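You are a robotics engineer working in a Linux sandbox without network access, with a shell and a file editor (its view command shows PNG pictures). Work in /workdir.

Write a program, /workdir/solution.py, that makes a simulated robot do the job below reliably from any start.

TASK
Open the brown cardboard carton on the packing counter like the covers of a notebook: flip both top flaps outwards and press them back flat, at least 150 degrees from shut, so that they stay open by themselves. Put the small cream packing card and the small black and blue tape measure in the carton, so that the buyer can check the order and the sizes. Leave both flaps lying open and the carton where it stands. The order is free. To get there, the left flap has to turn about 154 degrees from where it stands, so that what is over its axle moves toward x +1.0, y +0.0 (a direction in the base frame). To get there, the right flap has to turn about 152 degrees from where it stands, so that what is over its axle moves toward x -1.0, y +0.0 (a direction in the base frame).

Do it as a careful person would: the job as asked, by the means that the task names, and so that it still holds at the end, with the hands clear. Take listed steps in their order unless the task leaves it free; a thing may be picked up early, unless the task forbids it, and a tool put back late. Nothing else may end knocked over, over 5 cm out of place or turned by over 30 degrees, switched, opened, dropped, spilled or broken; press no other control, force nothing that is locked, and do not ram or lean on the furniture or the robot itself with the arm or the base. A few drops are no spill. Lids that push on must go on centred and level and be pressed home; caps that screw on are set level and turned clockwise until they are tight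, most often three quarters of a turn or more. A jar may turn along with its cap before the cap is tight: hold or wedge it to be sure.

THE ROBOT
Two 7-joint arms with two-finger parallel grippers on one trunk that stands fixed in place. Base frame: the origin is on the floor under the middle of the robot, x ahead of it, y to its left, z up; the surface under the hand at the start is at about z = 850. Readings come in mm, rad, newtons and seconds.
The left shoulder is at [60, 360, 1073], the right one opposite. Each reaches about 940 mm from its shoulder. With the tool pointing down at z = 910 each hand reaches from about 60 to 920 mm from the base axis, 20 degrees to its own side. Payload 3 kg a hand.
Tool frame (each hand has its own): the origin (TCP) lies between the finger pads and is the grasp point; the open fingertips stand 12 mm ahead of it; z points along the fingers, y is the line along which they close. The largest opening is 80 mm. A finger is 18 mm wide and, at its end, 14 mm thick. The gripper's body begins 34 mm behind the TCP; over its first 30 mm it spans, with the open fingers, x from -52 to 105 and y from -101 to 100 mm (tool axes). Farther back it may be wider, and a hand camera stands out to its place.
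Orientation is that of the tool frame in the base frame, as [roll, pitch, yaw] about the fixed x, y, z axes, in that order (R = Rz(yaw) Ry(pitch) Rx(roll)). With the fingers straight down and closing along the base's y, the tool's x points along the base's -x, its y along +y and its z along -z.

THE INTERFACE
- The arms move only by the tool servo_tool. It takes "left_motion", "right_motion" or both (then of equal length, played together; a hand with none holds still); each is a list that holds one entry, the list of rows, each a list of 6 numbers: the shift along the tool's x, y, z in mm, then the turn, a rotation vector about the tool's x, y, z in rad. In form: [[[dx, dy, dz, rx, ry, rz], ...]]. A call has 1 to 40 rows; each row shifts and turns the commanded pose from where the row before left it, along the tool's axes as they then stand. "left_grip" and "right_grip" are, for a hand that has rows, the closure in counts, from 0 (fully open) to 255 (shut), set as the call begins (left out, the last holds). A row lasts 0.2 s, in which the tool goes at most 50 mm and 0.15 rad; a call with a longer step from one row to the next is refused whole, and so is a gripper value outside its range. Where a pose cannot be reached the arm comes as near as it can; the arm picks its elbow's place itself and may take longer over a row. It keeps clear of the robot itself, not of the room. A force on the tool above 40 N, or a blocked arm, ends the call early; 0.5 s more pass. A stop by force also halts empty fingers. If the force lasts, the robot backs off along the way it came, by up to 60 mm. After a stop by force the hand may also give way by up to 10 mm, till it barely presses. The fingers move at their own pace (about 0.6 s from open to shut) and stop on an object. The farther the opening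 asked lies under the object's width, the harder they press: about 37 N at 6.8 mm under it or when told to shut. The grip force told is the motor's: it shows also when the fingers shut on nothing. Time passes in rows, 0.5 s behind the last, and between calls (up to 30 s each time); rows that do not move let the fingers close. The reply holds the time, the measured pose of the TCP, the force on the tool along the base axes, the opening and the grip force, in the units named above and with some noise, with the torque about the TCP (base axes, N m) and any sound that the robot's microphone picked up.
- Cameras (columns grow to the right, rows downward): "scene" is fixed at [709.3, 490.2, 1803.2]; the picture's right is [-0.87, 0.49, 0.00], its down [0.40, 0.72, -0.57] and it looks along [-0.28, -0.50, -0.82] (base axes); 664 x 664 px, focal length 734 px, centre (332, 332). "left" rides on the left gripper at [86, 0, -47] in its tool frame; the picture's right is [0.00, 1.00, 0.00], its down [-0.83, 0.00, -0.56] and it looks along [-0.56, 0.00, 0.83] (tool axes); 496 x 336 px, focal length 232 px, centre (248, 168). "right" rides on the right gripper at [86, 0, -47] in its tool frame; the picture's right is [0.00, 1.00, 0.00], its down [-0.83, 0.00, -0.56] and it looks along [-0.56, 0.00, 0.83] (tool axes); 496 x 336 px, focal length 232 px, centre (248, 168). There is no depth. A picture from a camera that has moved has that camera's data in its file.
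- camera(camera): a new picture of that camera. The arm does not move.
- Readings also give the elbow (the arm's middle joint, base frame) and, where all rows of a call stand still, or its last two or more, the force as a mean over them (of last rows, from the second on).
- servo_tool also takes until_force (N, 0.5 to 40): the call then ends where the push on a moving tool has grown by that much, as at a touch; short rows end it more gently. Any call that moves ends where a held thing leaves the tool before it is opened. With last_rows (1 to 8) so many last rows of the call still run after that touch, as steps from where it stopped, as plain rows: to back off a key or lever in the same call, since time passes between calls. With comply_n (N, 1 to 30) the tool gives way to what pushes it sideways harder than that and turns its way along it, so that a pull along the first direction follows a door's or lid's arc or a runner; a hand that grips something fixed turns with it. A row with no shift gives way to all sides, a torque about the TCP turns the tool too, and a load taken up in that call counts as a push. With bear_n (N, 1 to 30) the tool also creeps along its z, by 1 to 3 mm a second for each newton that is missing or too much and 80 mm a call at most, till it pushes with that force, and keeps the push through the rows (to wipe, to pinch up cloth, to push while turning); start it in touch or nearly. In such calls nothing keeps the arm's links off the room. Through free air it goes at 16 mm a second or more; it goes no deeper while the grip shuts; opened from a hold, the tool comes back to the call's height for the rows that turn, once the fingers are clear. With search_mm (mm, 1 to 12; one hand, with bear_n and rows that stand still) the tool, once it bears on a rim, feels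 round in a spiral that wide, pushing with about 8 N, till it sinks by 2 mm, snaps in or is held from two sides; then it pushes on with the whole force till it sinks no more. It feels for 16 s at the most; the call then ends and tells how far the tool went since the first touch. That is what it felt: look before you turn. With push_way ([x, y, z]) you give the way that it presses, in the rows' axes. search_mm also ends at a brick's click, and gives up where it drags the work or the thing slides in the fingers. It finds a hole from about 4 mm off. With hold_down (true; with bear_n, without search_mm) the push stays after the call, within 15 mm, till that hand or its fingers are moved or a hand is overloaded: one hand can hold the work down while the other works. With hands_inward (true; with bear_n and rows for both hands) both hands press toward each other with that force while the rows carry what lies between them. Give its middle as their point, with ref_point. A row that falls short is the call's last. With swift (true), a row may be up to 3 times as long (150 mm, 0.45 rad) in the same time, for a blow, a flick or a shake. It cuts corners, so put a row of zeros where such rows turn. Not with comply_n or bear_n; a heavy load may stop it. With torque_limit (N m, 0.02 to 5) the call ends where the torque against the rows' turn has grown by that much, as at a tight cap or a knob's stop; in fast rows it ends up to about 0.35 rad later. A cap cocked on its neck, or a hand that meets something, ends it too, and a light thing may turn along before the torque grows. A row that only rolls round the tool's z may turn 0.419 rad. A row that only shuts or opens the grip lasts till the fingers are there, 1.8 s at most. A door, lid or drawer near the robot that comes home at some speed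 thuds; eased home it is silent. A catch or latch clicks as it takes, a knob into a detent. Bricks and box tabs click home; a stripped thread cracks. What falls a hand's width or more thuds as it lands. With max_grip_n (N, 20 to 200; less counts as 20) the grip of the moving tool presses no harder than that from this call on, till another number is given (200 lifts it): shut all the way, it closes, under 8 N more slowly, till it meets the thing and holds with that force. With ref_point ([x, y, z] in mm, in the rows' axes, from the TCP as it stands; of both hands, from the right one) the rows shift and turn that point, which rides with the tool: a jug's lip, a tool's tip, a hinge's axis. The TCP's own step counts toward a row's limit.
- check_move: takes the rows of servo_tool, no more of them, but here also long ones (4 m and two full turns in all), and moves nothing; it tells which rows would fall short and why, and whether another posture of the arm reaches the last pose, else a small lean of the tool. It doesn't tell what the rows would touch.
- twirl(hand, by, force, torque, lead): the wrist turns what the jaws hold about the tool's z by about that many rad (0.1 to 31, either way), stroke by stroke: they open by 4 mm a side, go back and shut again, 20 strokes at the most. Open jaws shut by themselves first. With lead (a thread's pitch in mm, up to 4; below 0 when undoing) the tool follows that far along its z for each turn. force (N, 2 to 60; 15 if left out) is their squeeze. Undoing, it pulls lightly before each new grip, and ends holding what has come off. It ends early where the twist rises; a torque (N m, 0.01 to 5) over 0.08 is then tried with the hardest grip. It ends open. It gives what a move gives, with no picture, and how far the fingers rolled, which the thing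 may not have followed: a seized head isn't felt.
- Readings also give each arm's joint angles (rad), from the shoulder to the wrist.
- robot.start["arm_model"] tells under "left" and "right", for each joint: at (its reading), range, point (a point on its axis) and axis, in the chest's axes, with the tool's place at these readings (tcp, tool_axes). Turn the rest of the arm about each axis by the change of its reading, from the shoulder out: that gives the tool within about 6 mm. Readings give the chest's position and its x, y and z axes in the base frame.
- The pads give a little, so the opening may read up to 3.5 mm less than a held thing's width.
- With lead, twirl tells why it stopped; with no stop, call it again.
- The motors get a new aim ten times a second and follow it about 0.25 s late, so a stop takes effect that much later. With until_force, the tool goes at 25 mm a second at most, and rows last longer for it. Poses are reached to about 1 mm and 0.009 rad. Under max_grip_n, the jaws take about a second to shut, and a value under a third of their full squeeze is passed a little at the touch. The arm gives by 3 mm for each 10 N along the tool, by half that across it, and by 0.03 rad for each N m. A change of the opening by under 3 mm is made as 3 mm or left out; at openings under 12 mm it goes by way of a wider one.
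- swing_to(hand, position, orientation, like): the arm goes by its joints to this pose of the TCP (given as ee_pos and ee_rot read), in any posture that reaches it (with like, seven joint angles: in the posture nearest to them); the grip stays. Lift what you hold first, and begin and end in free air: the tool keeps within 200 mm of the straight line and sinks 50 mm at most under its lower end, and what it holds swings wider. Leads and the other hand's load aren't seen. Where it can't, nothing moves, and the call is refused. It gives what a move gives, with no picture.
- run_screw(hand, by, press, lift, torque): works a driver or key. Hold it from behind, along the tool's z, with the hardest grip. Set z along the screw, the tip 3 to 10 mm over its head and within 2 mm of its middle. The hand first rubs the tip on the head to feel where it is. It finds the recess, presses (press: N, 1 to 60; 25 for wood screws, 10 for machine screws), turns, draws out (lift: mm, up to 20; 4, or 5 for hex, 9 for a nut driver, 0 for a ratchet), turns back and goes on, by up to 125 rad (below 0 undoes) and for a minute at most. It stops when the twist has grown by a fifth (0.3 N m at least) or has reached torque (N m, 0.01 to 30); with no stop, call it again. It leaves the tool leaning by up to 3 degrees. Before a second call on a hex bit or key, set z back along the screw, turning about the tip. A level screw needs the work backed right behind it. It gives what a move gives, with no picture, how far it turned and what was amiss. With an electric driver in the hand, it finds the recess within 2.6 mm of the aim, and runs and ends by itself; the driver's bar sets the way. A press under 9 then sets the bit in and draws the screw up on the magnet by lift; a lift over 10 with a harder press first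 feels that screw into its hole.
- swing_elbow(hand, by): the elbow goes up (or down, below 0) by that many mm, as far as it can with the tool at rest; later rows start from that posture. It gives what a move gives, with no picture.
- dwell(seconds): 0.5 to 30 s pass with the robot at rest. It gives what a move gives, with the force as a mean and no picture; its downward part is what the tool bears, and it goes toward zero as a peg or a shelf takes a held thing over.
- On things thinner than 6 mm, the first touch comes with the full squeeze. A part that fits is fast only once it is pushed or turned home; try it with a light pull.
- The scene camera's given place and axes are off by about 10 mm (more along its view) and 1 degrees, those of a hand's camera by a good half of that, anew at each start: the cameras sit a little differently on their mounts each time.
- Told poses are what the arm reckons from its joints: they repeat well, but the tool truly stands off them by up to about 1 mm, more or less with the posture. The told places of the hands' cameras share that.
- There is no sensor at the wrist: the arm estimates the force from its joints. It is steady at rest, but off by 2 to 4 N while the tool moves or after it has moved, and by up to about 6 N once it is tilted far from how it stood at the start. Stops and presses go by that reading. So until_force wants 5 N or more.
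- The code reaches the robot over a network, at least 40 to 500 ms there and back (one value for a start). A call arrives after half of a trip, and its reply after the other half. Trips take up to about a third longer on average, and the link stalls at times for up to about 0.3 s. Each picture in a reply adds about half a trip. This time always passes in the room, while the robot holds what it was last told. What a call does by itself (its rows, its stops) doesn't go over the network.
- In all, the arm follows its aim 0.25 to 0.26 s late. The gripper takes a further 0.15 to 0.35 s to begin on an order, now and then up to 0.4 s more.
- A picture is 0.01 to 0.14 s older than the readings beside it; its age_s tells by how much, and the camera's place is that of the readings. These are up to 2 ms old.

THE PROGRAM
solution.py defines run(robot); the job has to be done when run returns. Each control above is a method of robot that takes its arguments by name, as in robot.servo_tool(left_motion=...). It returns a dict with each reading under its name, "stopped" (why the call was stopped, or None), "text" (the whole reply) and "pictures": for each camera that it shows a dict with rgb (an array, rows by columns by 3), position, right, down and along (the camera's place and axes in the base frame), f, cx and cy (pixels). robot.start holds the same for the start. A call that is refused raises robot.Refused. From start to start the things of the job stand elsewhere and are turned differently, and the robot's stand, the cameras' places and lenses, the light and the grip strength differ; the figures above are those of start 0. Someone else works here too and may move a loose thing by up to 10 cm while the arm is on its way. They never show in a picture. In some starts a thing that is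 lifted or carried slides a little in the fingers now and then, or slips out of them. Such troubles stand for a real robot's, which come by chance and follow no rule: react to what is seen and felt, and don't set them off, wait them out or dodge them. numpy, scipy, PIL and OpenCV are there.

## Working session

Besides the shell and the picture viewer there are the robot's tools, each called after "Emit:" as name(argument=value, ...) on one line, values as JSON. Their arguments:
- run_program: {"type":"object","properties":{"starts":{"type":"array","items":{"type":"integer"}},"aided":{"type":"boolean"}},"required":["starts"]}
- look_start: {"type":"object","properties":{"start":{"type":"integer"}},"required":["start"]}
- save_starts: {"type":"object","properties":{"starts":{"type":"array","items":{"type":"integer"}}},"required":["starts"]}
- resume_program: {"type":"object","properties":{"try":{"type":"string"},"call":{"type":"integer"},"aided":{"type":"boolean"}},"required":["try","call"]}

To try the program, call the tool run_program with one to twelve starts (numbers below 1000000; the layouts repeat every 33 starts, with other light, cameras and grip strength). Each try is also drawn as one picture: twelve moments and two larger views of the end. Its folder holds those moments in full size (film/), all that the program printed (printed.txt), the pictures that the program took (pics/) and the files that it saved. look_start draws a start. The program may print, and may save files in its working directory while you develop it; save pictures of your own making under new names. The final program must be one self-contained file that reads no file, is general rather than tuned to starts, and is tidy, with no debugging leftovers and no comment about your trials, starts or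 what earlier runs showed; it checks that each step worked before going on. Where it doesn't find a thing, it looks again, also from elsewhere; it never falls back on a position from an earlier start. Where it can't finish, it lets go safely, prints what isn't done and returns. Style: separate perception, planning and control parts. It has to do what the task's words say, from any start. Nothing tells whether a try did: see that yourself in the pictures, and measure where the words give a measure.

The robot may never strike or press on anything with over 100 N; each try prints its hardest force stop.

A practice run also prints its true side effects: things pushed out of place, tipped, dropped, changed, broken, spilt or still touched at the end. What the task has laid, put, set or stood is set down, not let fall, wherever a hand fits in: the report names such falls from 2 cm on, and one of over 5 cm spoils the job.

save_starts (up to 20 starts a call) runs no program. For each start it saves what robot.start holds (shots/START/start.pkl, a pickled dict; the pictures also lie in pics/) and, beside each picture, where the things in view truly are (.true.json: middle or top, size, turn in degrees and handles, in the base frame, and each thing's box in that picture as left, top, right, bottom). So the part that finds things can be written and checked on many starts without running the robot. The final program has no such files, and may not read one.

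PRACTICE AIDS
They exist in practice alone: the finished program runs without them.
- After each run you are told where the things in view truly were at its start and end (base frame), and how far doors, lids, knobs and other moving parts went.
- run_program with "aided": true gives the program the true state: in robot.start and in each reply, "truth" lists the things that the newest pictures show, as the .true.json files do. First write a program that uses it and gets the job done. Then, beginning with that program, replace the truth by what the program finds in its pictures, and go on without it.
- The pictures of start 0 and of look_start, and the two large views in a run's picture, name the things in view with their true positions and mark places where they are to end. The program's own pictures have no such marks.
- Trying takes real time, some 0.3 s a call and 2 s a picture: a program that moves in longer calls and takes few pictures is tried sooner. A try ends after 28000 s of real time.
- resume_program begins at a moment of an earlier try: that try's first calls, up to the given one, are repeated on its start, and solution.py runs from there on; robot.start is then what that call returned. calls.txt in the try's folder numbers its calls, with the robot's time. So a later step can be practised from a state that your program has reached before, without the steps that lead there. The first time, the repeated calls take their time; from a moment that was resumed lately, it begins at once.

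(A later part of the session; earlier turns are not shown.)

```bash
cd /workdir; cat dev/src/00_head.py dev/src/20_plan.py
```

```text
"""Open the carton and put the tape measure and the packing card in it.

A flap is hooked with the shut fingers and swung over; if the water bottle stands in its way, that
is first stood a little aside. The tape measure and the card are stood in the two free ends of the
carton, between the shirts and the wall. If an open flap would cover the tape measure, it waits on
the shirts till that flap is open. The card is slid part way over the counter's edge and taken by
its faces. After each step the hands stand back and look, and what they see decides the next step.

Units are mm, rad and N, in the robot's base frame unless said otherwise.
"""
import copy
import itertools
from collections import Counter
from contextlib import contextmanager, suppress
from dataclasses import dataclass, replace
from functools import cache, partial
from typing import NamedTuple

import cv2
import numpy as np
from scipy import ndimage
from scipy.optimize import least_squares
from scipy.spatial import cKDTree
from scipy.spatial.transform import Rotation

deg = np.radians
AHEAD, LEFT, UP = np.eye(3)
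CIRCLE = np.array([(np.cos(angle), np.sin(angle), 0.0) for angle in np.arange(16) * np.pi / 8])
HANDS = ("left", "right")
OTHER = {"left": "right", "right": "left"}
SAME_PLACE = 9.0                            # how far apart two sightings of a thing that has not moved may be

# The counter and the things of the job.
TOP = 850.0
HANDLE_DEPTH, HANDLE_TOP = 40.0, TOP - 48   # the cupboard handles below the counter's edge
HALF_WIDTH, HALF_LENGTH = 118.5, 185.0      # the carton, across and along its hinges
FLOOR, SHIRTS, RIM, HINGE = TOP + 3, TOP + 79, TOP + 89, TOP + 91
SHIRTS_HALF_WIDTH, SHIRTS_HALF_LENGTH = 108.0, 138.0
END_PLACE = 163.0                           # along the carton: amid the free end between the shirts and the wall
FLAP_WIDTH, FLAP_HALF_LENGTH, BOARD = 114.0, 183.0, 3.0
FLAP_FLAT = deg(166)                        # where a flap is left
FLAP_OPEN = deg(157)                        # the 150 degrees asked for, and a margin for measuring
CARD_LENGTH, CARD_WIDTH = 127.0, 76.0
TAPE_LENGTH, TAPE_THICKNESS, TAPE_HEIGHT = 72.0, 32.0, 67.0
BOTTLE_RADIUS, BOTTLE_SHOULDER = 32.0, TOP + 155
CAP_RADIUS, CAP_FOOT, CAP_TOP = 16.0, TOP + 197, TOP + 216

# The hand, in its tool frame.
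SHUT, AJAR, WIDE = 0.0, 13.0, 80.0
TIP, FINGER_HALF_WIDTH = 12.0, 9.0
CAMERA_PLACE = np.array([86.0, 0.0, -47.0])
CAMERA_PITCH = deg(34.3)
CAMERA_AXES = np.array([[0.0, -np.cos(CAMERA_PITCH), -np.sin(CAMERA_PITCH)],
                        [1.0, 0.0, 0.0],
                        [0.0, -np.sin(CAMERA_PITCH), np.cos(CAMERA_PITCH)]])
PADS = (np.array([9.0, 0.0, -2.6]) - CAMERA_PLACE) @ CAMERA_AXES    # their middle as the camera sees it, in its axes


class Setback(Exception):
    """A step did not work out; the job takes stock and goes on from what it then sees."""


class Lost(Setback):
    """The fingers hold nothing."""


# ======================================================================================
# Geometry
# ======================================================================================

def unit(vector):
    return vector / np.linalg.norm(vector, axis=-1, keepdims=True)


def heading(yaw):
    return np.array([np.cos(yaw), np.sin(yaw), 0.0])


def folded(yaw):
    """The same line's direction, within a quarter turn of 0."""
    return (yaw + np.pi / 2) % np.pi - np.pi / 2


def yaw_between(a, b):
    """The turn about the upright from one direction to another, seen from above."""
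    return np.arctan2(np.cross(a, b)[2], a[:2] @ b[:2])


def turn(rotation_vector):
    return Rotation.from_rotvec(rotation_vector).as_matrix()


def frame(z, x):
    """The axes whose z is given and whose x is as near to the given one as it can be."""
    z = unit(z)
    x = unit(x - z * (x @ z))
    return np.column_stack([x, np.cross(z, x), z])


def at_height(point, z):
    return np.array([point[0], point[1], z])


def rectangle(middle, half_a, half_b):
    return np.array([middle + i * half_a + j * half_b for i, j in ((-1, -1), (1, -1), (1, 1), (-1, 1))])


def patch(corners, pitch=10.0):
    """A grid of points on a parallelogram."""
    side_a, side_b = corners[1] - corners[0], corners[3] - corners[0]
    a, b = (np.linspace(0, 1, int(np.linalg.norm(side) / pitch) + 2) for side in (side_a, side_b))
    return (corners[0] + a[:, None, None] * side_a + b[None, :, None] * side_b).reshape(-1, 3)


class Pose(NamedTuple):
    position: np.ndarray
    axes: np.ndarray

    def shifted(self, shift):
        return Pose(self.position + shift, self.axes)

    def carried(self, thing, goal):
        """This pose, moved along with a thing that goes to its goal."""
        rotation = turn((goal.yaw - thing.yaw) * UP)
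        return Pose(goal.middle + rotation @ (self.position - thing.middle), rotation @ self.axes)

    def local(self, points):
        return (points - self.position) @ self.axes

    def placed(self, points):
        return self.position + points @ self.axes.T

    def turn_to(self, other):
        """The rotation vector, in this pose's axes, that leads to the other's axes."""
        return Rotation.from_matrix(self.axes.T @ other.axes).as_rotvec()

    def distance(self, other):
        """A measure in mm of both shift and turn."""
        return np.linalg.norm(other.position - self.position) + 100 * np.linalg.norm(self.turn_to(other))


def in_steps(path, step, angle):
    """The poses that divide a path into steps no longer than these, without its first."""
    poses = []
    for a, b in zip(path, path[1:]):
        shift, twist = b.position - a.position, a.turn_to(b)
        count = int(max(np.linalg.norm(shift) / step, np.linalg.norm(twist) / angle)) + 1
        poses += [Pose(a.position + shift * part, a.axes @ turn(twist * part))
                  for part in np.arange(1, count + 1) / count]
    return poses


@dataclass(frozen=True)
class Carton:
    """Flap `side` (+1 or -1) has its hinge at side * HALF_WIDTH along `across`."""
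    x: float
    y: float
    yaw: float
    plus_angle: float
    minus_angle: float

    @property
    def middle(self):
        return self.point(0, 0, TOP)

    @property
    def across(self):
        return heading(self.yaw)

    @property
    def along(self):
        return heading(self.yaw + np.pi / 2)

    def point(self, across, along, z):
        return np.array([self.x, self.y, z]) + across * self.across + along * self.along

    def local(self, points):
        """Coordinates across and along, from the middle."""
        return (points - self.middle) @ np.column_stack([self.across, self.along])

    def angle(self, side):
        return self.plus_angle if side > 0 else self.minus_angle

    def with_angle(self, side, angle):
        return replace(self, **{"plus_angle" if side > 0 else "minus_angle": angle})

    def flap(self, side):
        half = FLAP_WIDTH / 2 * (UP * np.sin(self.angle(side)) - side * self.across * np.cos(self.angle(side)))
        return rectangle(self.point(side * HALF_WIDTH, 0, HINGE) + half, half, FLAP_HALF_LENGTH * self.along)

    def bears(self, thing):
        """Whether a thing's middle is over the inside of the carton, or of an open flap."""
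        across, along = self.local(thing.middle)
        width = HALF_WIDTH + FLAP_WIDTH * max(0, -np.cos(self.angle(across)))
        return abs(across) < width and abs(along) < HALF_LENGTH and self.angle(across) > deg(60)

    def holds(self, thing):
        """Whether a thing lies within the walls, with no part of it on a flap."""
        return self.bears(thing) and np.abs(self.local(thing.hull())[:, 0]).max() < HALF_WIDTH + 2

    def sweep_gap(self, point):
        """How far a point is, seen from above, from the carton with its flaps open; below 0 within them."""
        beyond = np.abs(self.local(point)) - [HALF_WIDTH - FLAP_WIDTH * np.cos(FLAP_FLAT), FLAP_HALF_LENGTH]
        return np.linalg.norm(np.maximum(beyond, 0)) + min(beyond.max(), 0)

    def draped(self, points):
        """The points, let down on the shirts or on an open flap."""
        across = self.local(points)[..., :1]
        out, slope = np.abs(across) - HALF_WIDTH, -np.tan(np.where(across > 0, self.plus_angle, self.minus_angle))
        z = np.interp(out, (-5, 0), (SHIRTS, HINGE + BOARD / 2)) + np.maximum(out, 0) * np.clip(slope, 0, 1)
        return np.concatenate([points[..., :2], z], axis=-1)

    def shirts(self):
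        """Points on top of the shirts, short of their rounded ends."""
        halves = SHIRTS_HALF_WIDTH * self.across, (SHIRTS_HALF_LENGTH - 20) * self.along
        return patch(rectangle(self.point(0, 0, SHIRTS), *halves), 20.0)

    def outline(self, z):
        return rectangle(self.point(0, 0, z), HALF_WIDTH * self.across, HALF_LENGTH * self.along)

    def hulls(self):
        return [np.concatenate([self.outline(TOP), self.outline(HINGE)]), self.flap(1), self.flap(-1)]

    def may_hide(self, point, eye):
        """False if both lie beyond the same end or side of the carton."""
        extent, both = self.local(np.concatenate(self.hulls())), self.local(np.array([point, eye]))
        return not np.any((both > extent.max(0)).all(0) | (both < extent.min(0)).all(0))

    def points(self):
        foot, rim = self.outline(TOP), self.outline(RIM)
        faces = [np.array([foot[i - 1], foot[i], rim[i], rim[i - 1]]) for i in range(4)]
        faces += [self.flap(side) + BOARD / 2 * UP for side in (-1, 1)]
        return np.concatenate([patch(face, 12.0) for face in faces])


@dataclass(frozen=True)
class Card:
    """It lies flat at height `level`, or stands on the carton's FLOOR; `yaw` is the direction of its short sides."""
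    x: float
    y: float
    yaw: float
    level: float

    @property
    def middle(self):
        return np.array([self.x, self.y, self.level + 0.5])

    def hull(self, margin=0.0):
        return rectangle(self.middle, (CARD_WIDTH / 2 - margin) * heading(self.yaw),
                         (CARD_LENGTH / 2 - margin) * heading(self.yaw + np.pi / 2))

    def gaps(self, points):
        """How far the points are from the card's outline, seen from above; below 0 within it."""
        local = (points - self.middle) @ np.column_stack([heading(self.yaw), heading(self.yaw + np.pi / 2)])
        return np.max(np.abs(local) - np.array([CARD_WIDTH, CARD_LENGTH]) / 2, axis=1)


@dataclass(frozen=True)
class Tape:
    """The D-shaped case stands on its flat base or lies on a side; `yaw` is the direction of its length."""
    x: float
    y: float
    yaw: float
    level: float
    upright: bool

    @property
    def middle(self):
        return np.array([self.x, self.y, self.level + (TAPE_HEIGHT if self.upright else TAPE_THICKNESS) / 2])

    def hull(self):
        case = np.concatenate([CIRCLE[:9], [(-1, -1, 0), (1, -1, 0)]]) * [TAPE_LENGTH / 2 - 1, TAPE_HEIGHT / 2, 0]
        boss = 24 * CIRCLE[::2] + 2.5 * UP
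        half = np.concatenate([case, boss]) + (TAPE_THICKNESS / 2 - 1) * UP
        sideways = heading(self.yaw + np.pi / 2)
        axes = np.array([heading(self.yaw), *((UP, sideways) if self.upright else (sideways, UP))])
        return self.middle + np.concatenate([half, half * [1, 1, -1]]) @ axes


@dataclass(frozen=True)
class Bottle:
    """The water bottle, which may stand in the way of a flap. It is seen and held by its cap."""
    x: float
    y: float

    @property
    def middle(self):
        return np.array([self.x, self.y, (CAP_FOOT + CAP_TOP) / 2])

    def rings(self, heights):
        radii = np.interp(heights, (BOTTLE_SHOULDER, CAP_FOOT), (BOTTLE_RADIUS, CAP_RADIUS))
        return np.concatenate([at_height(self.middle, z) + radius * CIRCLE for z, radius in zip(heights, radii)])

    def hull(self):
        return self.rings((CAP_FOOT, CAP_TOP))

    def points(self):
        return self.rings(np.linspace(TOP, CAP_TOP, 12))


@dataclass
class Scene:
    """What is known of the room."""
    edge: float
    wall: float
    carton: Carton
    shoulders: dict
    unseen: set                     # the things whose place is None or a guess, till they are seen again
    clutter: np.ndarray = None      # points in the other things that stand on the counter
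    marks: np.ndarray = None        # points where the counter is not bare
    card: Card = None
    tape: Tape = None
    bottle: Bottle = None
    bottle_goal: Bottle = None      # where it has to go, if it stands in the way

    def known(self, name):
        return None if name in self.unseen else getattr(self, name)

    def guess(self, name, thing):
        setattr(self, name, thing)
        self.unseen.add(name)

    def stowed(self, name):
        """Whether a thing has been seen standing in an end of the carton, where it stays."""
        return getattr(self.known(name), "level", None) == FLOOR

    def free_ends(self, name):
        """The ends of the carton that this thing leaves free."""
        taken = np.sign(self.carton.local(self.known(name).middle)[1]) if self.stowed(name) else 0
        return [end for end in (-1, 1) if end != taken]

    def packed(self, name):
        return name not in self.unseen and self.carton.holds(getattr(self, name))


# ======================================================================================
# Planning
# ======================================================================================

WRIST_REACH = (205.0, 715.0)    # how near to its shoulder, and how far from it, an arm takes its wrist
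WRIST_BEHIND, WRIST_ASIDE = 210.0, 88.0     # of the TCP and of the tool's axis
UPPER_ARM, FOREARM = 327.0, 393.0
FOREARM_KINK = deg(12)          # between the forearm's axis and the line from the elbow to the wrist
EASY_TWIST = deg(135)           # of the last joint, from the middle of its range; beyond it, the arm winds up to help
HOPELESS = 3000.0               # the price of a step for which there is no plan
HOOK_LEAN, FLAT_LEAN = deg(20), deg(45)     # of the fingers, as they hook a flap and as they press it flat
SWING_LEANS = deg([45, 34, 25])             # as they swing it; the lesser ones spare the arm's reach
BOTTLE_SHIFT = 44.0             # at the most, so that it still stands in its place
SLIDE = 35.0                    # how far the tape measure may slide down in the fingers, and still be held
SLOT_GAP = 5.0                  # under it, where it is expected to touch down in an end of the carton
ON_THE_SHIRTS = 200.0           # the cost of putting it where it sticks out, and has to be taken up again
OVERHANG = 31.0                 # of the card, over the counter's edge
NEAR_EDGE = 55.0                # from that edge to the middle of a card that is still safe to turn
SCOOP_SKEWS = deg([30, 40, 46, 50, -30, -40, -46])
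SCOOP_TILT = deg(35)
SCOOP_DEPTH, HELD_DEPTH = 12.0, 8.0     # of the TCP beyond the card's edge: aimed at, and once it is gripped
SCOOP_OFFSET = 26.0             # of the TCP from the card's middle, toward the wrist
STAND_PLACE, STAND_GAP = 155.0, 2.0     # of the card as it is let go: along the carton, and over its floor
< truncated lines 359-641 >
...upright:
        grips = [(0, TAPE_THICKNESS, height, 2 * (height - 46)) for height in (46, 52, 58, 63)]
        grips += [(1, TAPE_LENGTH, height, 4 * (height - 42)) for height in (42, 46, 50)]
    else:
        grips = [(0, TAPE_HEIGHT, 17, 0), (1, TAPE_LENGTH, 17, 40)]
    for (quarter, width, height, cost), half, lean in itertools.product(grips, (0, 1), deg([0, 12, 20, -20, 35, 50])):
        axes = leaning(heading(tape.yaw + quarter * np.pi / 2 + half * np.pi), lean)
        grasp, opening = Pose(at_height(tape.middle, tape.level + height), axes), min(WIDE, width + 22)
        legs = [[grasp.shifted(-75 * axes[:, 2])], [grasp]]
        room = clearance(scene, points, [legs[0][0], grasp], opening)
        for hand in HANDS:
            twist = twist_strain(grasp, scene.shoulders[hand])
            yield Plan(hand, legs, opening, cost + 60 * abs(lean) + 15 * twist, room)


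def end_costs(scene):
    """The ends of the open carton that the tape measure may take, and what each adds to the card's cost."""
    if min(scene.carton.angle(-1), scene.carton.angle(1)) < FLAP_OPEN:
        return {}
    if scene.packed("card"):
        return dict.fromkeys(scene.free_ends("card"), 0.0)
    places = list(card_places(scene, "right", scooped_card(SCOOP_SKEWS[1]), 1))
    return {end: best_price(scene, (plan for plan in places if end * scene.carton.local(plan.goal.middle)[1] < 0))
            - best_price(scene, places) for end in (-1, 1)}


def tape_on_shirts(scene, side, end, quarter):
    carton, tape = scene.carton, scene.tape
    depth = (TAPE_THICKNESS if tape.upright else TAPE_HEIGHT, TAPE_LENGTH)[quarter % 2]
    x, y, _ = carton.point(side * 56, end * (SHIRTS_HALF_LENGTH - 18 - depth / 2), 0)
    return replace(tape, x=x, y=y, yaw=carton.yaw + quarter * np.pi / 2, level=SHIRTS)


def corner_costs(scene):
    """The open corners of the carton, and what the tape measure adds to the other steps' cost if it rests there."""
    carton, costs = scene.carton, {}
    for side, end in itertools.product((-1, 1), (-1, 1)):
        if carton.angle(side) > deg(120):
            after = replace(scene, tape=tape_on_shirts(scene, side, end, 1), unseen=set())
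            on_card = scene.packed("card") and scene.card.gaps(after.tape.hull()).min() < 10
            flap = best_price(after, flap_plans(after, -side)) if carton.angle(-side) < FLAP_OPEN else 0
            costs[side, end] = ON_THE_SHIRTS + 200 * on_card + flap
    return costs


def tape_slots(scene, pick, ends):
    """Stand the tape measure on the carton's floor, between the shirts and an end wall.

    The fingers fit in there only if they hold it by its ends. It passes the rim at a distance, and the shirts too.
    """
    carton, tape, grasp = scene.carton, scene.tape, pick.legs[1][0]
    if not tape.upright or pick.opening < WIDE:
        return
    points = np.concatenate([obstacles(scene, tape=False), carton.shirts()])
    for (end, extra), half in itertools.product(ends.items(), (0, 1)):
        x, y, _ = carton.point(0, end * END_PLACE, 0)
        goal = replace(tape, x=x, y=y, yaw=carton.yaw + half * np.pi, level=FLOOR)
        down, inward = grasp.carried(tape, goal).shifted(SLOT_GAP * UP), -end * carton.along
        above, rim, shirts = (down.shifted((z - FLOOR - SLOT_GAP) * UP + shift * inward)
                              for z, shift in ((RIM + SLIDE + 20, 5), (RIM - 3, 5), (SHIRTS - 3, 0)))
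        legs = [[above], [rim, shirts, down.shifted(SLIDE * UP)], [down], [above]]
        cost = extra + 0.1 * grasp.distance(down) + 15 * twist_strain(down, scene.shoulders[pick.hand])
        yield Plan(pick.hand, legs, WIDE, cost, clearance(scene, points, [above, down], WIDE), goal)


def tape_rests(scene, pick, corners):
    """Put the tape measure on the shirts, in a corner of the carton."""
    points, grasp = obstacles(scene, tape=False), pick.legs[1][0]
    for ((side, end), extra), quarter in itertools.product(corners.items(), range(4)):
        goal = tape_on_shirts(scene, side, end, quarter)
        down = grasp.carried(scene.tape, goal)
        near = down.shifted(SLIDE * UP)
        legs = [[near.shifted(35 * UP)], [near], [down], [down.shifted(-70 * down.axes[:, 2])]]
        cost = extra + 0.2 * grasp.distance(down) + 15 * twist_strain(down, scene.shoulders[pick.hand])
        room = clearance(scene, points, [legs[0][0], down], pick.opening)
        yield Plan(pick.hand, legs, pick.opening, cost, room, goal)


def tape_picks(scene, to_stow=False):
    """The grasps, each dearer by what it then costs its hand to put the tape measure in, or to stow it in an end."""
    ends, corners = end_costs(scene), {} if to_stow else corner_costs(scene)
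    for grasp in tape_grasps(scene):
        if price(scene, grasp) < HOPELESS:
            extra = best_price(scene, tape_slots(scene, grasp, ends))
            if extra > ON_THE_SHIRTS:
                extra = min(extra, best_price(scene, tape_rests(scene, grasp, corners)))
            if extra < HOPELESS:
                yield grasp._replace(cost=grasp.cost + extra)


def flaps_before_tape(scene, sides):
    """Which of these flaps to open before the tape measure is taken, and in what order.

    An open flap may cover it on the counter; in the carton it may be in the way of opening the other.
    """
    def total(order):
        state, cost = scene, 0.0
        for side in order:
            cost += best_price(state, flap_plans(state, side))
            state = replace(state, carton=state.carton.with_angle(side, FLAP_FLAT))
            gap = np.linalg.norm((patch(state.carton.flap(side)) - scene.tape.middle)[:, :2], axis=1).min()
            cost += max(0, 180 - gap)
        return cost + best_price(state, tape_picks(state))

    orders = [order for count in range(len(sides) // 2, 3) for order in itertools.permutations(sides, count)]
    return min(orders, key=total)


def card_track(scene, goal):
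    """The places through which to slide the card to its goal, and the room that it has on that way."""
    card, points = scene.card, np.concatenate([obstacles(scene), scene.marks])
    points = points[(points[:, 2] < TOP + 40) & (card.gaps(points) > 4) & (card.gaps(points) < 400)]

    def room(track):
        return min(replace(b, x=x, y=y).gaps(points).min(initial=30.0) for a, b in zip([card] + track, track)
                   for x, y in np.linspace((a.x, a.y), (b.x, b.y), 12)[1:])

    halfway = (card.x + goal.x) / 2
    tracks = [[goal], [replace(goal, x=card.x), goal], [replace(goal, x=halfway, y=card.y), goal]]
    return max(((track, room(track)) for track in tracks), key=lambda way: min(way[1], 12))


def card_strokes(scene, goal, hand):
    """Press on the card with both fingertips, and draw it toward its goal.

    It goes over the edge only if it lies square, under fingers that are wide apart on its far part.
    The other holds are for getting it out of a tight place.
    """
    card, points = scene.card, obstacles(scene)
    goal = replace(goal, yaw=card.yaw + np.clip(goal.yaw - card.yaw, -deg(45), deg(45)))
    near_edge = replace(goal, x=max(goal.x, scene.edge + NEAR_EDGE))
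    kinds = [(WIDE, goal if abs(card.yaw) < deg(12) else near_edge, [(24, 0, 0, 0), (10, 0, 0, 28)])]
    if np.linalg.norm(card.middle - near_edge.middle) > 30 and card.x > scene.edge + NEAR_EDGE - 10:
        kinds.append((26.0, near_edge, [(0, aside, twist, 140 + 30 * abs(twist))
                                        for aside in (0, 30, -30) for twist in deg(np.arange(-135, 136, 45))]))
    for opening, end, holds in kinds:
        track, _ = card_track(scene, end)
        for (back, aside, twist, cost), lean in itertools.product(holds, deg([30, 15, 0, -15])):
            spot = card.middle + back * heading(card.yaw) + aside * heading(card.yaw + np.pi / 2) + 4 * UP
            lowest = (-np.sign(lean) * FINGER_HALF_WIDTH, 0, TIP)
            touch = tool_pose(spot, leaning(-heading(card.yaw + twist), lean), lowest)
            slide = [touch.carried(card, place) for place in track]
            legs = [[touch.shifted(100 * UP)], [touch], slide, [slide[-1].shifted(100 * UP)]]
            room = clearance(scene, points, [legs[0][0], touch] + slide, opening)
            yield Plan(hand, legs, opening, cost + 60 * abs(lean - deg(30)), room, end)


def card_grip(yaw, tilt, skew, facing):
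    """Tool axes for a card that slopes down by `tilt` toward `yaw`.

    Within its plane, the fingers point `skew` to the left of that; the camera is on their left (`facing` 1) or right.
    """
    level = frame(heading(yaw + skew), heading(yaw + skew + facing * np.pi / 2))
    return turn(tilt * heading(yaw + np.pi / 2)) @ level


def card_scoops(scene, card, hands=HANDS):
    """Bring the lower finger under the card's overhang, lift it a little, and (once gripped) take it over the counter.

    The hand comes from the side where there is no room for it between the counter and the shoulder.
    """
    points, inward, along = obstacles(scene), heading(card.yaw), heading(card.yaw + np.pi / 2)
    slope = turn(SCOOP_TILT * along) @ inward
    for skew, (rise, far) in itertools.product(SCOOP_SKEWS, ((90, 100), (150, 70))):
        aside = -np.sign(skew) * along
        rim = card.middle - CARD_WIDTH / 2 * inward + SCOOP_OFFSET * aside
        touch = Pose(rim + WIDE / 2 * np.cross(slope, along) + SCOOP_DEPTH * slope,
                     card_grip(card.yaw, SCOOP_TILT, skew, np.sign(skew)))
        under, back = touch.shifted(-7 * UP), 15 * aside - 34 * inward
        legs = [[under.shifted(back + 70 * UP + 15 * aside)], [under.shifted(back), under], [touch.shifted(14 * UP)],
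                [touch.shifted(z * UP + x * inward) for z, x in ((30, 6), (rise - 20, 30), (rise, far))]]
        held = legs[2] + legs[3] + [legs[3][-1].shifted(100 * UP)]
        room = min(clearance(scene, points, legs[0] + legs[1] + legs[2], WIDE),
                   clearance(scene, points, held, SHUT, scooped_card(skew)))
        for hand in hands:
            yield Plan(hand, legs, WIDE, 200 * (hand == "left") + 20 * (skew < 0) + 0.3 * rise, room, (card, skew))


def slide_cost(scene, goal):
    """The cost of little room on the way to a goal: for the card, and for the hand in its first and last stroke."""
    _, room = card_track(scene, goal)
    if room < -15 or not any(stroke.room > 0 for stroke in card_strokes(scene, goal, "right")):
        return HOPELESS
    nearly_there = replace(scene, card=replace(goal, x=scene.edge + NEAR_EDGE))
    hand_room = max(stroke.room for stroke in card_strokes(nearly_there, goal, "right"))
    return 3 * max(0, 15 - room) + 30 * max(0, 3 - room) + 20 * max(0, 8 - hand_room)


def card_stations(scene):
    """Places along the counter's edge to which the card can be slid, and from which it can be scooped up."""
    for shift in np.arange(-216, 217, 18):
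        goal = Card(scene.edge + CARD_WIDTH / 2 - OVERHANG, scene.card.y + shift, 0.0, TOP)
        already_there = shift == 0 and scene.card.x < scene.edge + CARD_WIDTH / 2
        cost = -60 if already_there else 0.2 * abs(shift) + slide_cost(scene, goal)
        for plan in card_scoops(scene, goal) if cost < HOPELESS else ():
            yield plan._replace(cost=plan.cost + cost)


def scooped_card(skew):
    """Where the card's corners are in the tool frame, once it is scooped up."""
    middle = (CARD_WIDTH / 2 - HELD_DEPTH) * AHEAD + np.sign(skew) * SCOOP_OFFSET * LEFT
    return rectangle(middle, CARD_WIDTH / 2 * AHEAD, CARD_LENGTH / 2 * LEFT) @ card_grip(0.0, 0.0, skew, np.sign(skew))


def card_shows(scene, hand, skew):
    """Hold the card over the carton, its face toward the other hand's camera."""
    spot = scene.carton.point(-30, 0, 1060)
    for shift, swing in itertools.product((0, 50), deg([0, 20, -20])):
        position = spot - shift * unit(at_height(spot - scene.shoulders[hand], 0))
        yaw = yaw_between(AHEAD, position - scene.shoulders[hand]) + np.sign(skew) * swing
        pose = Pose(position, card_grip(yaw, SCOOP_TILT, skew, np.sign(skew)))
        room = clearance(scene, obstacles(scene), [pose], SHUT, scooped_card(skew))
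        yield Plan(hand, [[pose]], SHUT, 0.2 * shift + 40 * abs(swing), room)


def card_places(scene, hand, held, facing):
    """Stand the held card on the carton's floor, between the shirts and an end wall, and leave it leaning on that wall.

    On the soft shirts, an edge of it would dig in or spring away.
    """
    carton = scene.carton
    points = np.concatenate([obstacles(scene), carton.shirts()])
    for end, inward, across in itertools.product(scene.free_ends("tape"), (True, False), (0, -30, 30)):
        yaw = carton.yaw + end * (-1 if inward else 1) * np.pi / 2
        spot = carton.point(across, end * STAND_PLACE, 0)
        for skew in deg(np.arange(-60, 61, 4)):
            axes = card_grip(yaw, STAND_TILT, skew, facing)
            corners = held @ axes.T
            middle = corners.mean(0)
            height = middle[2] - corners[:, 2].min()
            place = spot - (middle @ carton.across) * carton.across
            down = Pose(at_height(place, FLOOR + STAND_GAP - corners[:, 2].min()), axes)
            if down.position[2] < SHIRTS or height > CARD_LENGTH / 2 + 4:
                continue
            legs = [[down.shifted(110 * UP)], [down], [down.shifted(100 * UP)]]
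            room = clearance(scene, points, [legs[0][0], down], SHUT)
            cost = 2 * height + 15 * max(0, height - 49) + 60 * (not inward) + 0.3 * abs(across)
            cost += 20 * twist_strain(down, scene.shoulders[hand])
            yield Plan(hand, legs, AJAR, cost, room, Card(*spot[:2], carton.yaw + np.pi / 2, FLOOR))


def card_wipes(scene):
    """Press on the outermost part of a card that lies on a flap, and draw it over the hinge onto the shirts."""
    carton, card = scene.carton, scene.card
    side, face = np.sign(carton.local(card.middle)[0]), patch(card.hull(), 2.0)
    outs = side * carton.local(face)[:, 0] - HALF_WIDTH
    spot, inward = face[outs > outs.max() - 14].mean(0), -side * carton.across
    hinge = spot + max(0, side * carton.local(spot)[0] - HALF_WIDTH) * inward
    shift = (outs.max() + WIPE_BEYOND) * inward
    goal = replace(card, x=card.x + shift[0], y=card.y + shift[1])
    spots = (carton.draped(spot) + 4 * UP, at_height(hinge, HINGE + 5), at_height(spot + shift, HINGE + 2))
    points = obstacles(scene, carton=False)
    for way, lean in itertools.product((inward, -inward), deg([15, 30, 45])):
        track = [tool_pose(point, leaning(way, lean), (-FINGER_HALF_WIDTH, 0, TIP)) for point in spots]
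        legs = [[track[0].shifted(100 * UP)], track[:1], track[1:], [track[-1].shifted(100 * UP)]]
        room = clearance(scene, points, [legs[0][0]] + track, SHUT)
        cost = 60 * abs(lean - deg(15 if way is inward else 35))
        for hand in HANDS:
            yield Plan(hand, legs, SHUT, cost + 30 * twist_strain(track[0], scene.shoulders[hand]), room, goal)
```

```bash
cd /workdir; sed -n 18,310p dev/src/20_plan.py
```

```text
NEAR_EDGE = 55.0                # from that edge to the middle of a card that is still safe to turn
SCOOP_SKEWS = deg([30, 40, 46, 50, -30, -40, -46])
SCOOP_TILT = deg(35)
SCOOP_DEPTH, HELD_DEPTH = 12.0, 8.0     # of the TCP beyond the card's edge: aimed at, and once it is gripped
SCOOP_OFFSET = 26.0             # of the TCP from the card's middle, toward the wrist
STAND_PLACE, STAND_GAP = 155.0, 2.0     # of the card as it is let go: along the carton, and over its floor
STAND_TILT = deg(85)
WIPE_BEYOND = 8.0               # how far within a flap's hinge a card that lies on it is drawn


class Plan(NamedTuple):
    """Legs of poses for one hand. The first leg is the one pose where it waits, clear of everything."""
    hand: str
    legs: list
    opening: float
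    cost: float
    room: float
    goal: object = None

    @property
    def start(self):
        return self.legs[0][0]

    @property
    def path(self):
        return [pose for leg in self.legs for pose in leg]


def leaning(way, lean):
    """Tool axes with the camera toward `way` and the fingers pointing down and, by `lean`, that way too."""
    return frame(way * np.sin(lean) - UP * np.cos(lean), way)


def tool_pose(point, axes, tool_point):
    """The pose that puts this point of the tool at that point of the room."""
    return Pose(point - axes @ np.array(tool_point, float), axes)


def camera_pose(position, target, yaw):
    """The pose from which the hand's camera looks at a spot of the counter, the picture's top toward `yaw`."""
    position = np.array(position, float)
    along = unit(at_height(target, TOP) - position)
    return tool_pose(position, frame(along, np.cross(-heading(yaw), along)) @ CAMERA_AXES.T, CAMERA_PLACE)


def watch_poses(x, y):
    """Where the hands wait, out of each other's way, and see a carton that stands at x, y."""
    return {hand: camera_pose((min(x - 130, 480), y + side * 370, 1340), (x + 30, y + side * 60), deg(180 - side * 55))
            for hand, side in zip(HANDS, (1, -1))}


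def watch_pose_on(hand, carton, point):
    """The pose that turns a waiting hand's camera to a point over the carton."""
    eye = watch_poses(carton.x, carton.y)[hand].placed(CAMERA_PLACE)
    target = eye + (point - eye) * (eye[2] - TOP) / (eye[2] - point[2])
    return camera_pose(eye, target, deg(125 if hand == "left" else 235))


def first_poses():
    return {"left": camera_pose((400, 170, 1340), (600, 140), np.pi),
            "right": camera_pose((400, -360, 1330), (560, -290), np.pi)}


def survey_poses(x, y, number):
    """Pairs of poses that show the whole counter round a carton at x, y; each number gives other ones."""
    shift = number * np.array([-20.0, 45.0 * (-1) ** number, -10.0])
    table = (((530, 110, 120, 150, 155), (530, -430, 40, -370, 210)),
             ((540, 380, 120, 260, 205), (540, -150, 110, -170, 165)),
             ((380, 330, 60, 260, 175), (380, -170, 60, -120, 195)))
    return [{hand: camera_pose(np.array([place_x, y + place_y, 1325]) + shift, (x + aim_x, y + aim_y), deg(yaw))
             for hand, (place_x, place_y, aim_x, aim_y, yaw) in zip(HANDS, row)} for row in table] + [watch_poses(x, y)]


def spot_pose(spot, middle_y, number):
    """A pose for the hand on its side that shows a spot amid the picture; each number gives another one."""
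    place = np.array([np.clip(spot[0], 400, 520), spot[1], 1290]) + 80 * heading(number * deg(120))
    return {"left" if spot[1] > middle_y else "right": camera_pose(place, spot, np.pi)}


def hand_boxes(opening):
    """The hand as boxes in its tool frame, each as its low and its high corner: the body, and the fingers."""
    body = [((-20, -100, -70), (20, 100, -34)), ((-25, -101, -118), (25, 101, -70)), ((-32, -60, -118), (32, 60, -65)),
            ((-54, -17, -89), (-20, 17, -53)), ((20, -10, -90), (76, 10, -62)), ((76, -15, -85), (113, 15, -45)),
            ((-78, 12, -168), (-12, 78, -102)), ((-45, -45, -160), (45, 45, -100)), ((-55, -55, -310), (55, 55, -160))]
    finger = np.array([((-9, 0, -6), (9, 15, TIP)), ((-9, 3, -14), (9, 21, -6)), ((-11, 8, -34), (11, 26, -14))])
    finger = finger + [0, opening / 2, 0]
    return np.array(body, float), np.concatenate([finger, np.sort(finger * [1, -1, 1], axis=1)])


@cache
def hand_corners(opening):
    return np.array([list(itertools.product(*box.T)) for box in np.concatenate(hand_boxes(opening))])


def obstacles(scene, carton=True, tape=True, bottle=True):
    parts = [scene.clutter]
    if bottle and scene.bottle:
        parts.append(scene.bottle.points())
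    if carton:
        parts.append(scene.carton.points())
    if tape and scene.known("tape"):
        parts.append(scene.tape.hull())
    return np.concatenate(parts)


def clearance(scene, points, path, opening, load=None):
    """The least distance along a path, up to 40 mm, of the hand and its load from the points and the furniture."""
    body, fingers = hand_boxes(opening)
    boxes = np.concatenate([body, fingers] + ([[(load.min(0), load.max(0))]] if load is not None else []))
    corners = np.concatenate([list(itertools.product(*box.T)) for box in body])
    least = 40.0
    for pose in path[:1] + in_steps(path, 25.0, 0.2):
        local = pose.local(points)
        local = local[np.all((local > boxes[:, 0].min(0) - least) & (local < boxes[:, 1].max(0) + least), axis=1)]
        gaps = np.maximum(boxes[:, :1] - local, local - boxes[:, 1:])
        distances = np.linalg.norm(np.maximum(gaps, 0), axis=2) + np.minimum(gaps.max(2), 0)
        x, _, z = (pose.position + corners @ pose.axes.T).T
        counter = np.maximum(scene.edge - x, z - TOP)
        handles = np.maximum(scene.edge - HANDLE_DEPTH - x, z - HANDLE_TOP)
        least = min(distances.min(initial=least), counter.min(), handles.min(), scene.wall - x.max())
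        if least < 0:
            break
    return least


def arch(start, goal, least_height, long_way):
    """The way from one pose to another that crosses at this height at least, turning the short or the long way."""
    begin, end = (at_height(pose.position, max(pose.position[2], least_height)) for pose in (start, goal))
    twist = start.turn_to(goal)
    roll = -np.sign(twist[2]) * 2 * np.pi * long_way * UP
    return [Pose(begin + part * (end - begin), start.axes @ turn(part * twist) @ turn(part * roll))
            for part in np.linspace(0, 1, 5)] + [goal]


def routes(scene, start, goal, opening, load=None):
    """Ways to a pose that clear whatever lies between: for each way of turning, the roomiest and the lowest."""
    if start.distance(goal) < 40:
        yield [goal]
        return
    room = partial(clearance, scene, obstacles(scene), opening=opening, load=load)
    at_start, at_goal = (min(25.0, room([pose]) - 2) for pose in (start, goal))
    for long_way in (False, True):
        ways, merits = [], []
        for rise in (0, 40, 90, 150, 220, 300):
            route = arch(start, goal, min(start.position[2], goal.position[2]) + rise, long_way)
            up, across, down = (min(room(part), 25.0) for part in ([start, route[0]], route[:-1], route[-2:]))
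            if up >= min(at_start, 4) and across >= min(at_start, at_goal) and down >= at_goal:
                ways.append(route)
                merits.append(up + across - rise / 30)
                if across == 25:
                    break
        if ways:
            yield from (ways[index] for index in sorted({0, np.argmax(merits)}, reverse=True))


def aloft(pose, shoulder):
    """The pose raised above all things, and drawn in if it is far from the shoulder."""
    rise, outward = max(0, 1200 - pose.position[2]), at_height(pose.position - shoulder, 0)
    return pose.shifted(rise * UP - np.clip(np.linalg.norm(outward) - 450, 0, rise) * unit(outward))


def wrist_distance(pose, shoulder):
    x, y, z = pose.local(shoulder)
    return np.hypot(z + WRIST_BEHIND, np.hypot(x, y) - WRIST_ASIDE)


def twist_strain(pose, shoulder):
    """Grows with the last joint's twist, for an arm with its elbow up. The two arms are mirror images."""
    x, _, z = pose.axes.T
    forearm = hub = pose.position - WRIST_BEHIND * z - shoulder
    for _ in range(2):
        wrist = hub - WRIST_ASIDE * frame(z, forearm)[:, 0]
        span = np.linalg.norm(wrist)
        bend = np.arccos(min(1, (span ** 2 + FOREARM ** 2 - UPPER_ARM ** 2) / (2 * span * FOREARM))) + FOREARM_KINK
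        forearm = frame(wrist, -UP) @ [np.sin(bend), 0, np.cos(bend)]
    middle = frame(z, forearm) @ unit(np.array([-1, -np.sign(shoulder[1]), 0]))
    twist = np.arccos(np.clip(x @ middle, -1, 1))
    return twist + 12 * max(0, twist - EASY_TWIST)


def price(scene, plan):
    """A plan's own cost, raised for an arm near the end of its reach and for little room."""
    if plan.room <= 0:
        return np.inf
    reach = [wrist_distance(pose, scene.shoulders[plan.hand]) for pose in plan.path]
    beyond = max(WRIST_REACH[0] - min(reach), max(reach) - WRIST_REACH[1])
    strain = 1.5 * max(0, beyond + 40) + 20 * max(0, beyond)
    return plan.cost + strain + 3 * max(0, 20 - plan.room) + 30 * max(0, 6 - plan.room)


def best_price(scene, plans):
    return min([HOPELESS] + [price(scene, plan) for plan in plans])


def ranked(scene, plans, hands_at, failed):
    """The plans that leave room for the hand, the most promising first; one that has failed is less so."""
    def rank(plan):
        failures = sum(plan.hand == other.hand and plan.start.distance(other.start) < 12 for other in failed)
        return price(scene, plan) + 0.05 * hands_at[plan.hand].distance(plan.start) + 40 * failures

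    return sorted((plan for plan in plans if plan.room > 0), key=rank)


def bottle_goal(scene):
    """A place close by where the bottle is out of the flaps' way, or as nearly so as can be; None if it may stay."""
    bottle, points = scene.bottle, obstacles(scene, carton=False, bottle=False)

    def cost(place):
        gap = scene.carton.sweep_gap(place.middle) - BOTTLE_RADIUS
        room = np.linalg.norm((points - place.middle)[:, :2], axis=1).min(initial=scene.wall - place.x) - BOTTLE_RADIUS
        shift = np.linalg.norm(place.middle - bottle.middle)
        return shift + 3 * max(0, 10 - gap) + 6 * max(0, -gap) + 3 * max(0, 8 - room)

    if not bottle or scene.carton.sweep_gap(bottle.middle) > BOTTLE_RADIUS:
        return None
    return min((Bottle(*(bottle.middle + shift * heading(yaw))[:2])
                for shift in np.linspace(12, BOTTLE_SHIFT, 12) for yaw in deg(np.arange(0, 360, 10))), key=cost)


def bottle_hinders(scene):
    """Whether the bottle has yet to go to its goal, for a flap that is still to be opened."""
    if not scene.bottle_goal:
        return False
    across, _ = scene.carton.local(scene.bottle.middle)
    astray = np.linalg.norm(scene.bottle.middle - scene.bottle_goal.middle)
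    return astray > SAME_PLACE and scene.carton.angle(across) < FLAP_OPEN


def bottle_moves(scene):
    """Take the bottle by its cap from the front, lift it just clear of the counter, and stand it at its goal."""
    bottle, goal, points = scene.bottle, scene.bottle_goal, obstacles(scene, bottle=False)
    for hand, swing, lean in itertools.product(HANDS, deg([0, 25, -25]), deg([60, 45, 75])):
        way = heading(yaw_between(AHEAD, bottle.middle - scene.shoulders[hand]) + swing)
        grasp = Pose(bottle.middle, leaning(way, lean))
        down, back = grasp.shifted(goal.middle - bottle.middle), -70 * grasp.axes[:, 2]
        over = [grasp.shifted(7 * UP), down.shifted(7 * UP)]
        legs = [[grasp.shifted(back)], [grasp], over, [down], [down.shifted(back)]]
        room = clearance(scene, points, [pose for leg in legs for pose in leg], WIDE)
        yield Plan(hand, legs, WIDE, 40 * abs(swing) + 40 * abs(lean - deg(55)), room, goal)


def flap_legs(carton, side, offset, swing_lean):
    """Wait above a flap's free edge, dip beside it, hook under it, swing it over, press it flat, and leave.

    The poses are those of the shut fingertips' leading edge, out from the hinge and up. Once the flap
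    is hooked, that edge keeps to the flap's own circle till the flap is steep enough to slide on it.
    """
    way, angle = side * carton.across, max(carton.angle(side), deg(1))

    def pose(out, up, lean):
        point = carton.point(side * HALF_WIDTH, offset, HINGE + up) + out * way
        return tool_pose(point, leaning(way, lean), (FINGER_HALF_WIDTH, 0, TIP))

    def polar(radius, bearing):
        return np.array([-radius * np.cos(bearing), radius * np.sin(bearing)])

    if angle < deg(30):
        out, underside = polar(FLAP_WIDTH, angle) - [0, BOARD / 2]
        heel = 2 * FINGER_HALF_WIDTH * np.sin(HOOK_LEAN)
        beside_flap = carton.angle(-side) < deg(30)
        up = max(underside - 8, BOARD / 2 + heel) if beside_flap else SHIRTS - HINGE + heel
        dip, hook = (out - 9, up), (out + (underside - up) * np.tan(HOOK_LEAN) + 3, up)
    else:
        dip, hook = polar(FLAP_WIDTH + 8, angle - deg(20)), polar(80, angle - deg(20))
    radius, first = np.hypot(*hook), np.arctan2(hook[1], -hook[0])
    turned = np.array([part for part in (3, 6, 10, 15, 20, 26, *range(35, 170, 12)) if first + deg(part) < deg(153)])
    radii = radius - np.maximum(np.interp(turned, (0, 10, 25, 45, 90), (0, 0.5, 4, 12, radius - 80)), 0)
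    leans = np.minimum(np.interp(turned, (0, 30), (HOOK_LEAN, FLAT_LEAN)),
                       np.interp(turned, (70, 110), (swing_lean, FLAT_LEAN)))
    swing = [pose(*polar(r, first + deg(part)), lean) for r, part, lean in zip(radii, turned, leans)]
    wait = pose(dip[0], dip[1] + 125, swing_lean - deg(15))
    down, flat = pose(*dip, HOOK_LEAN), pose(75, 29, FLAT_LEAN)
    return [[wait], [down.shifted(35 * UP)], [down], [pose(*hook, HOOK_LEAN)], swing, [flat], [flat.shifted(90 * UP)]]


def flap_plans(scene, side):
    points = obstacles(scene, carton=False)
    for offset, lean in itertools.product((0, -35, 35, -70, 70, -105, 105, -135, 135), SWING_LEANS):
        legs = flap_legs(scene.carton, side, offset, lean)
        room = clearance(scene, points, [pose for leg in legs for pose in leg], SHUT)
        for hand in HANDS:
            cost = 0.3 * abs(offset) + max(0, abs(offset) - 105) + 130 * (FLAT_LEAN - lean)
            yield Plan(hand, legs, SHUT, cost + 30 * twist_strain(legs[0][0], scene.shoulders[hand]), room)


def tape_grasps(scene):
    """Wait above the tape measure, and come down with the fingers on both sides of it, or at both of its ends."""
    tape, points = scene.tape, obstacles(scene, tape=False)
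    if tape.upright:
        grips = [(0, TAPE_THICKNESS, height, 2 * (height - 46)) for height in (46, 52, 58, 63)]
        grips += [(1, TAPE_LENGTH, height, 4 * (height - 42)) for height in (42, 46, 50)]
    else:
        grips = [(0, TAPE_HEIGHT, 17, 0), (1, TAPE_LENGTH, 17, 40)]
```

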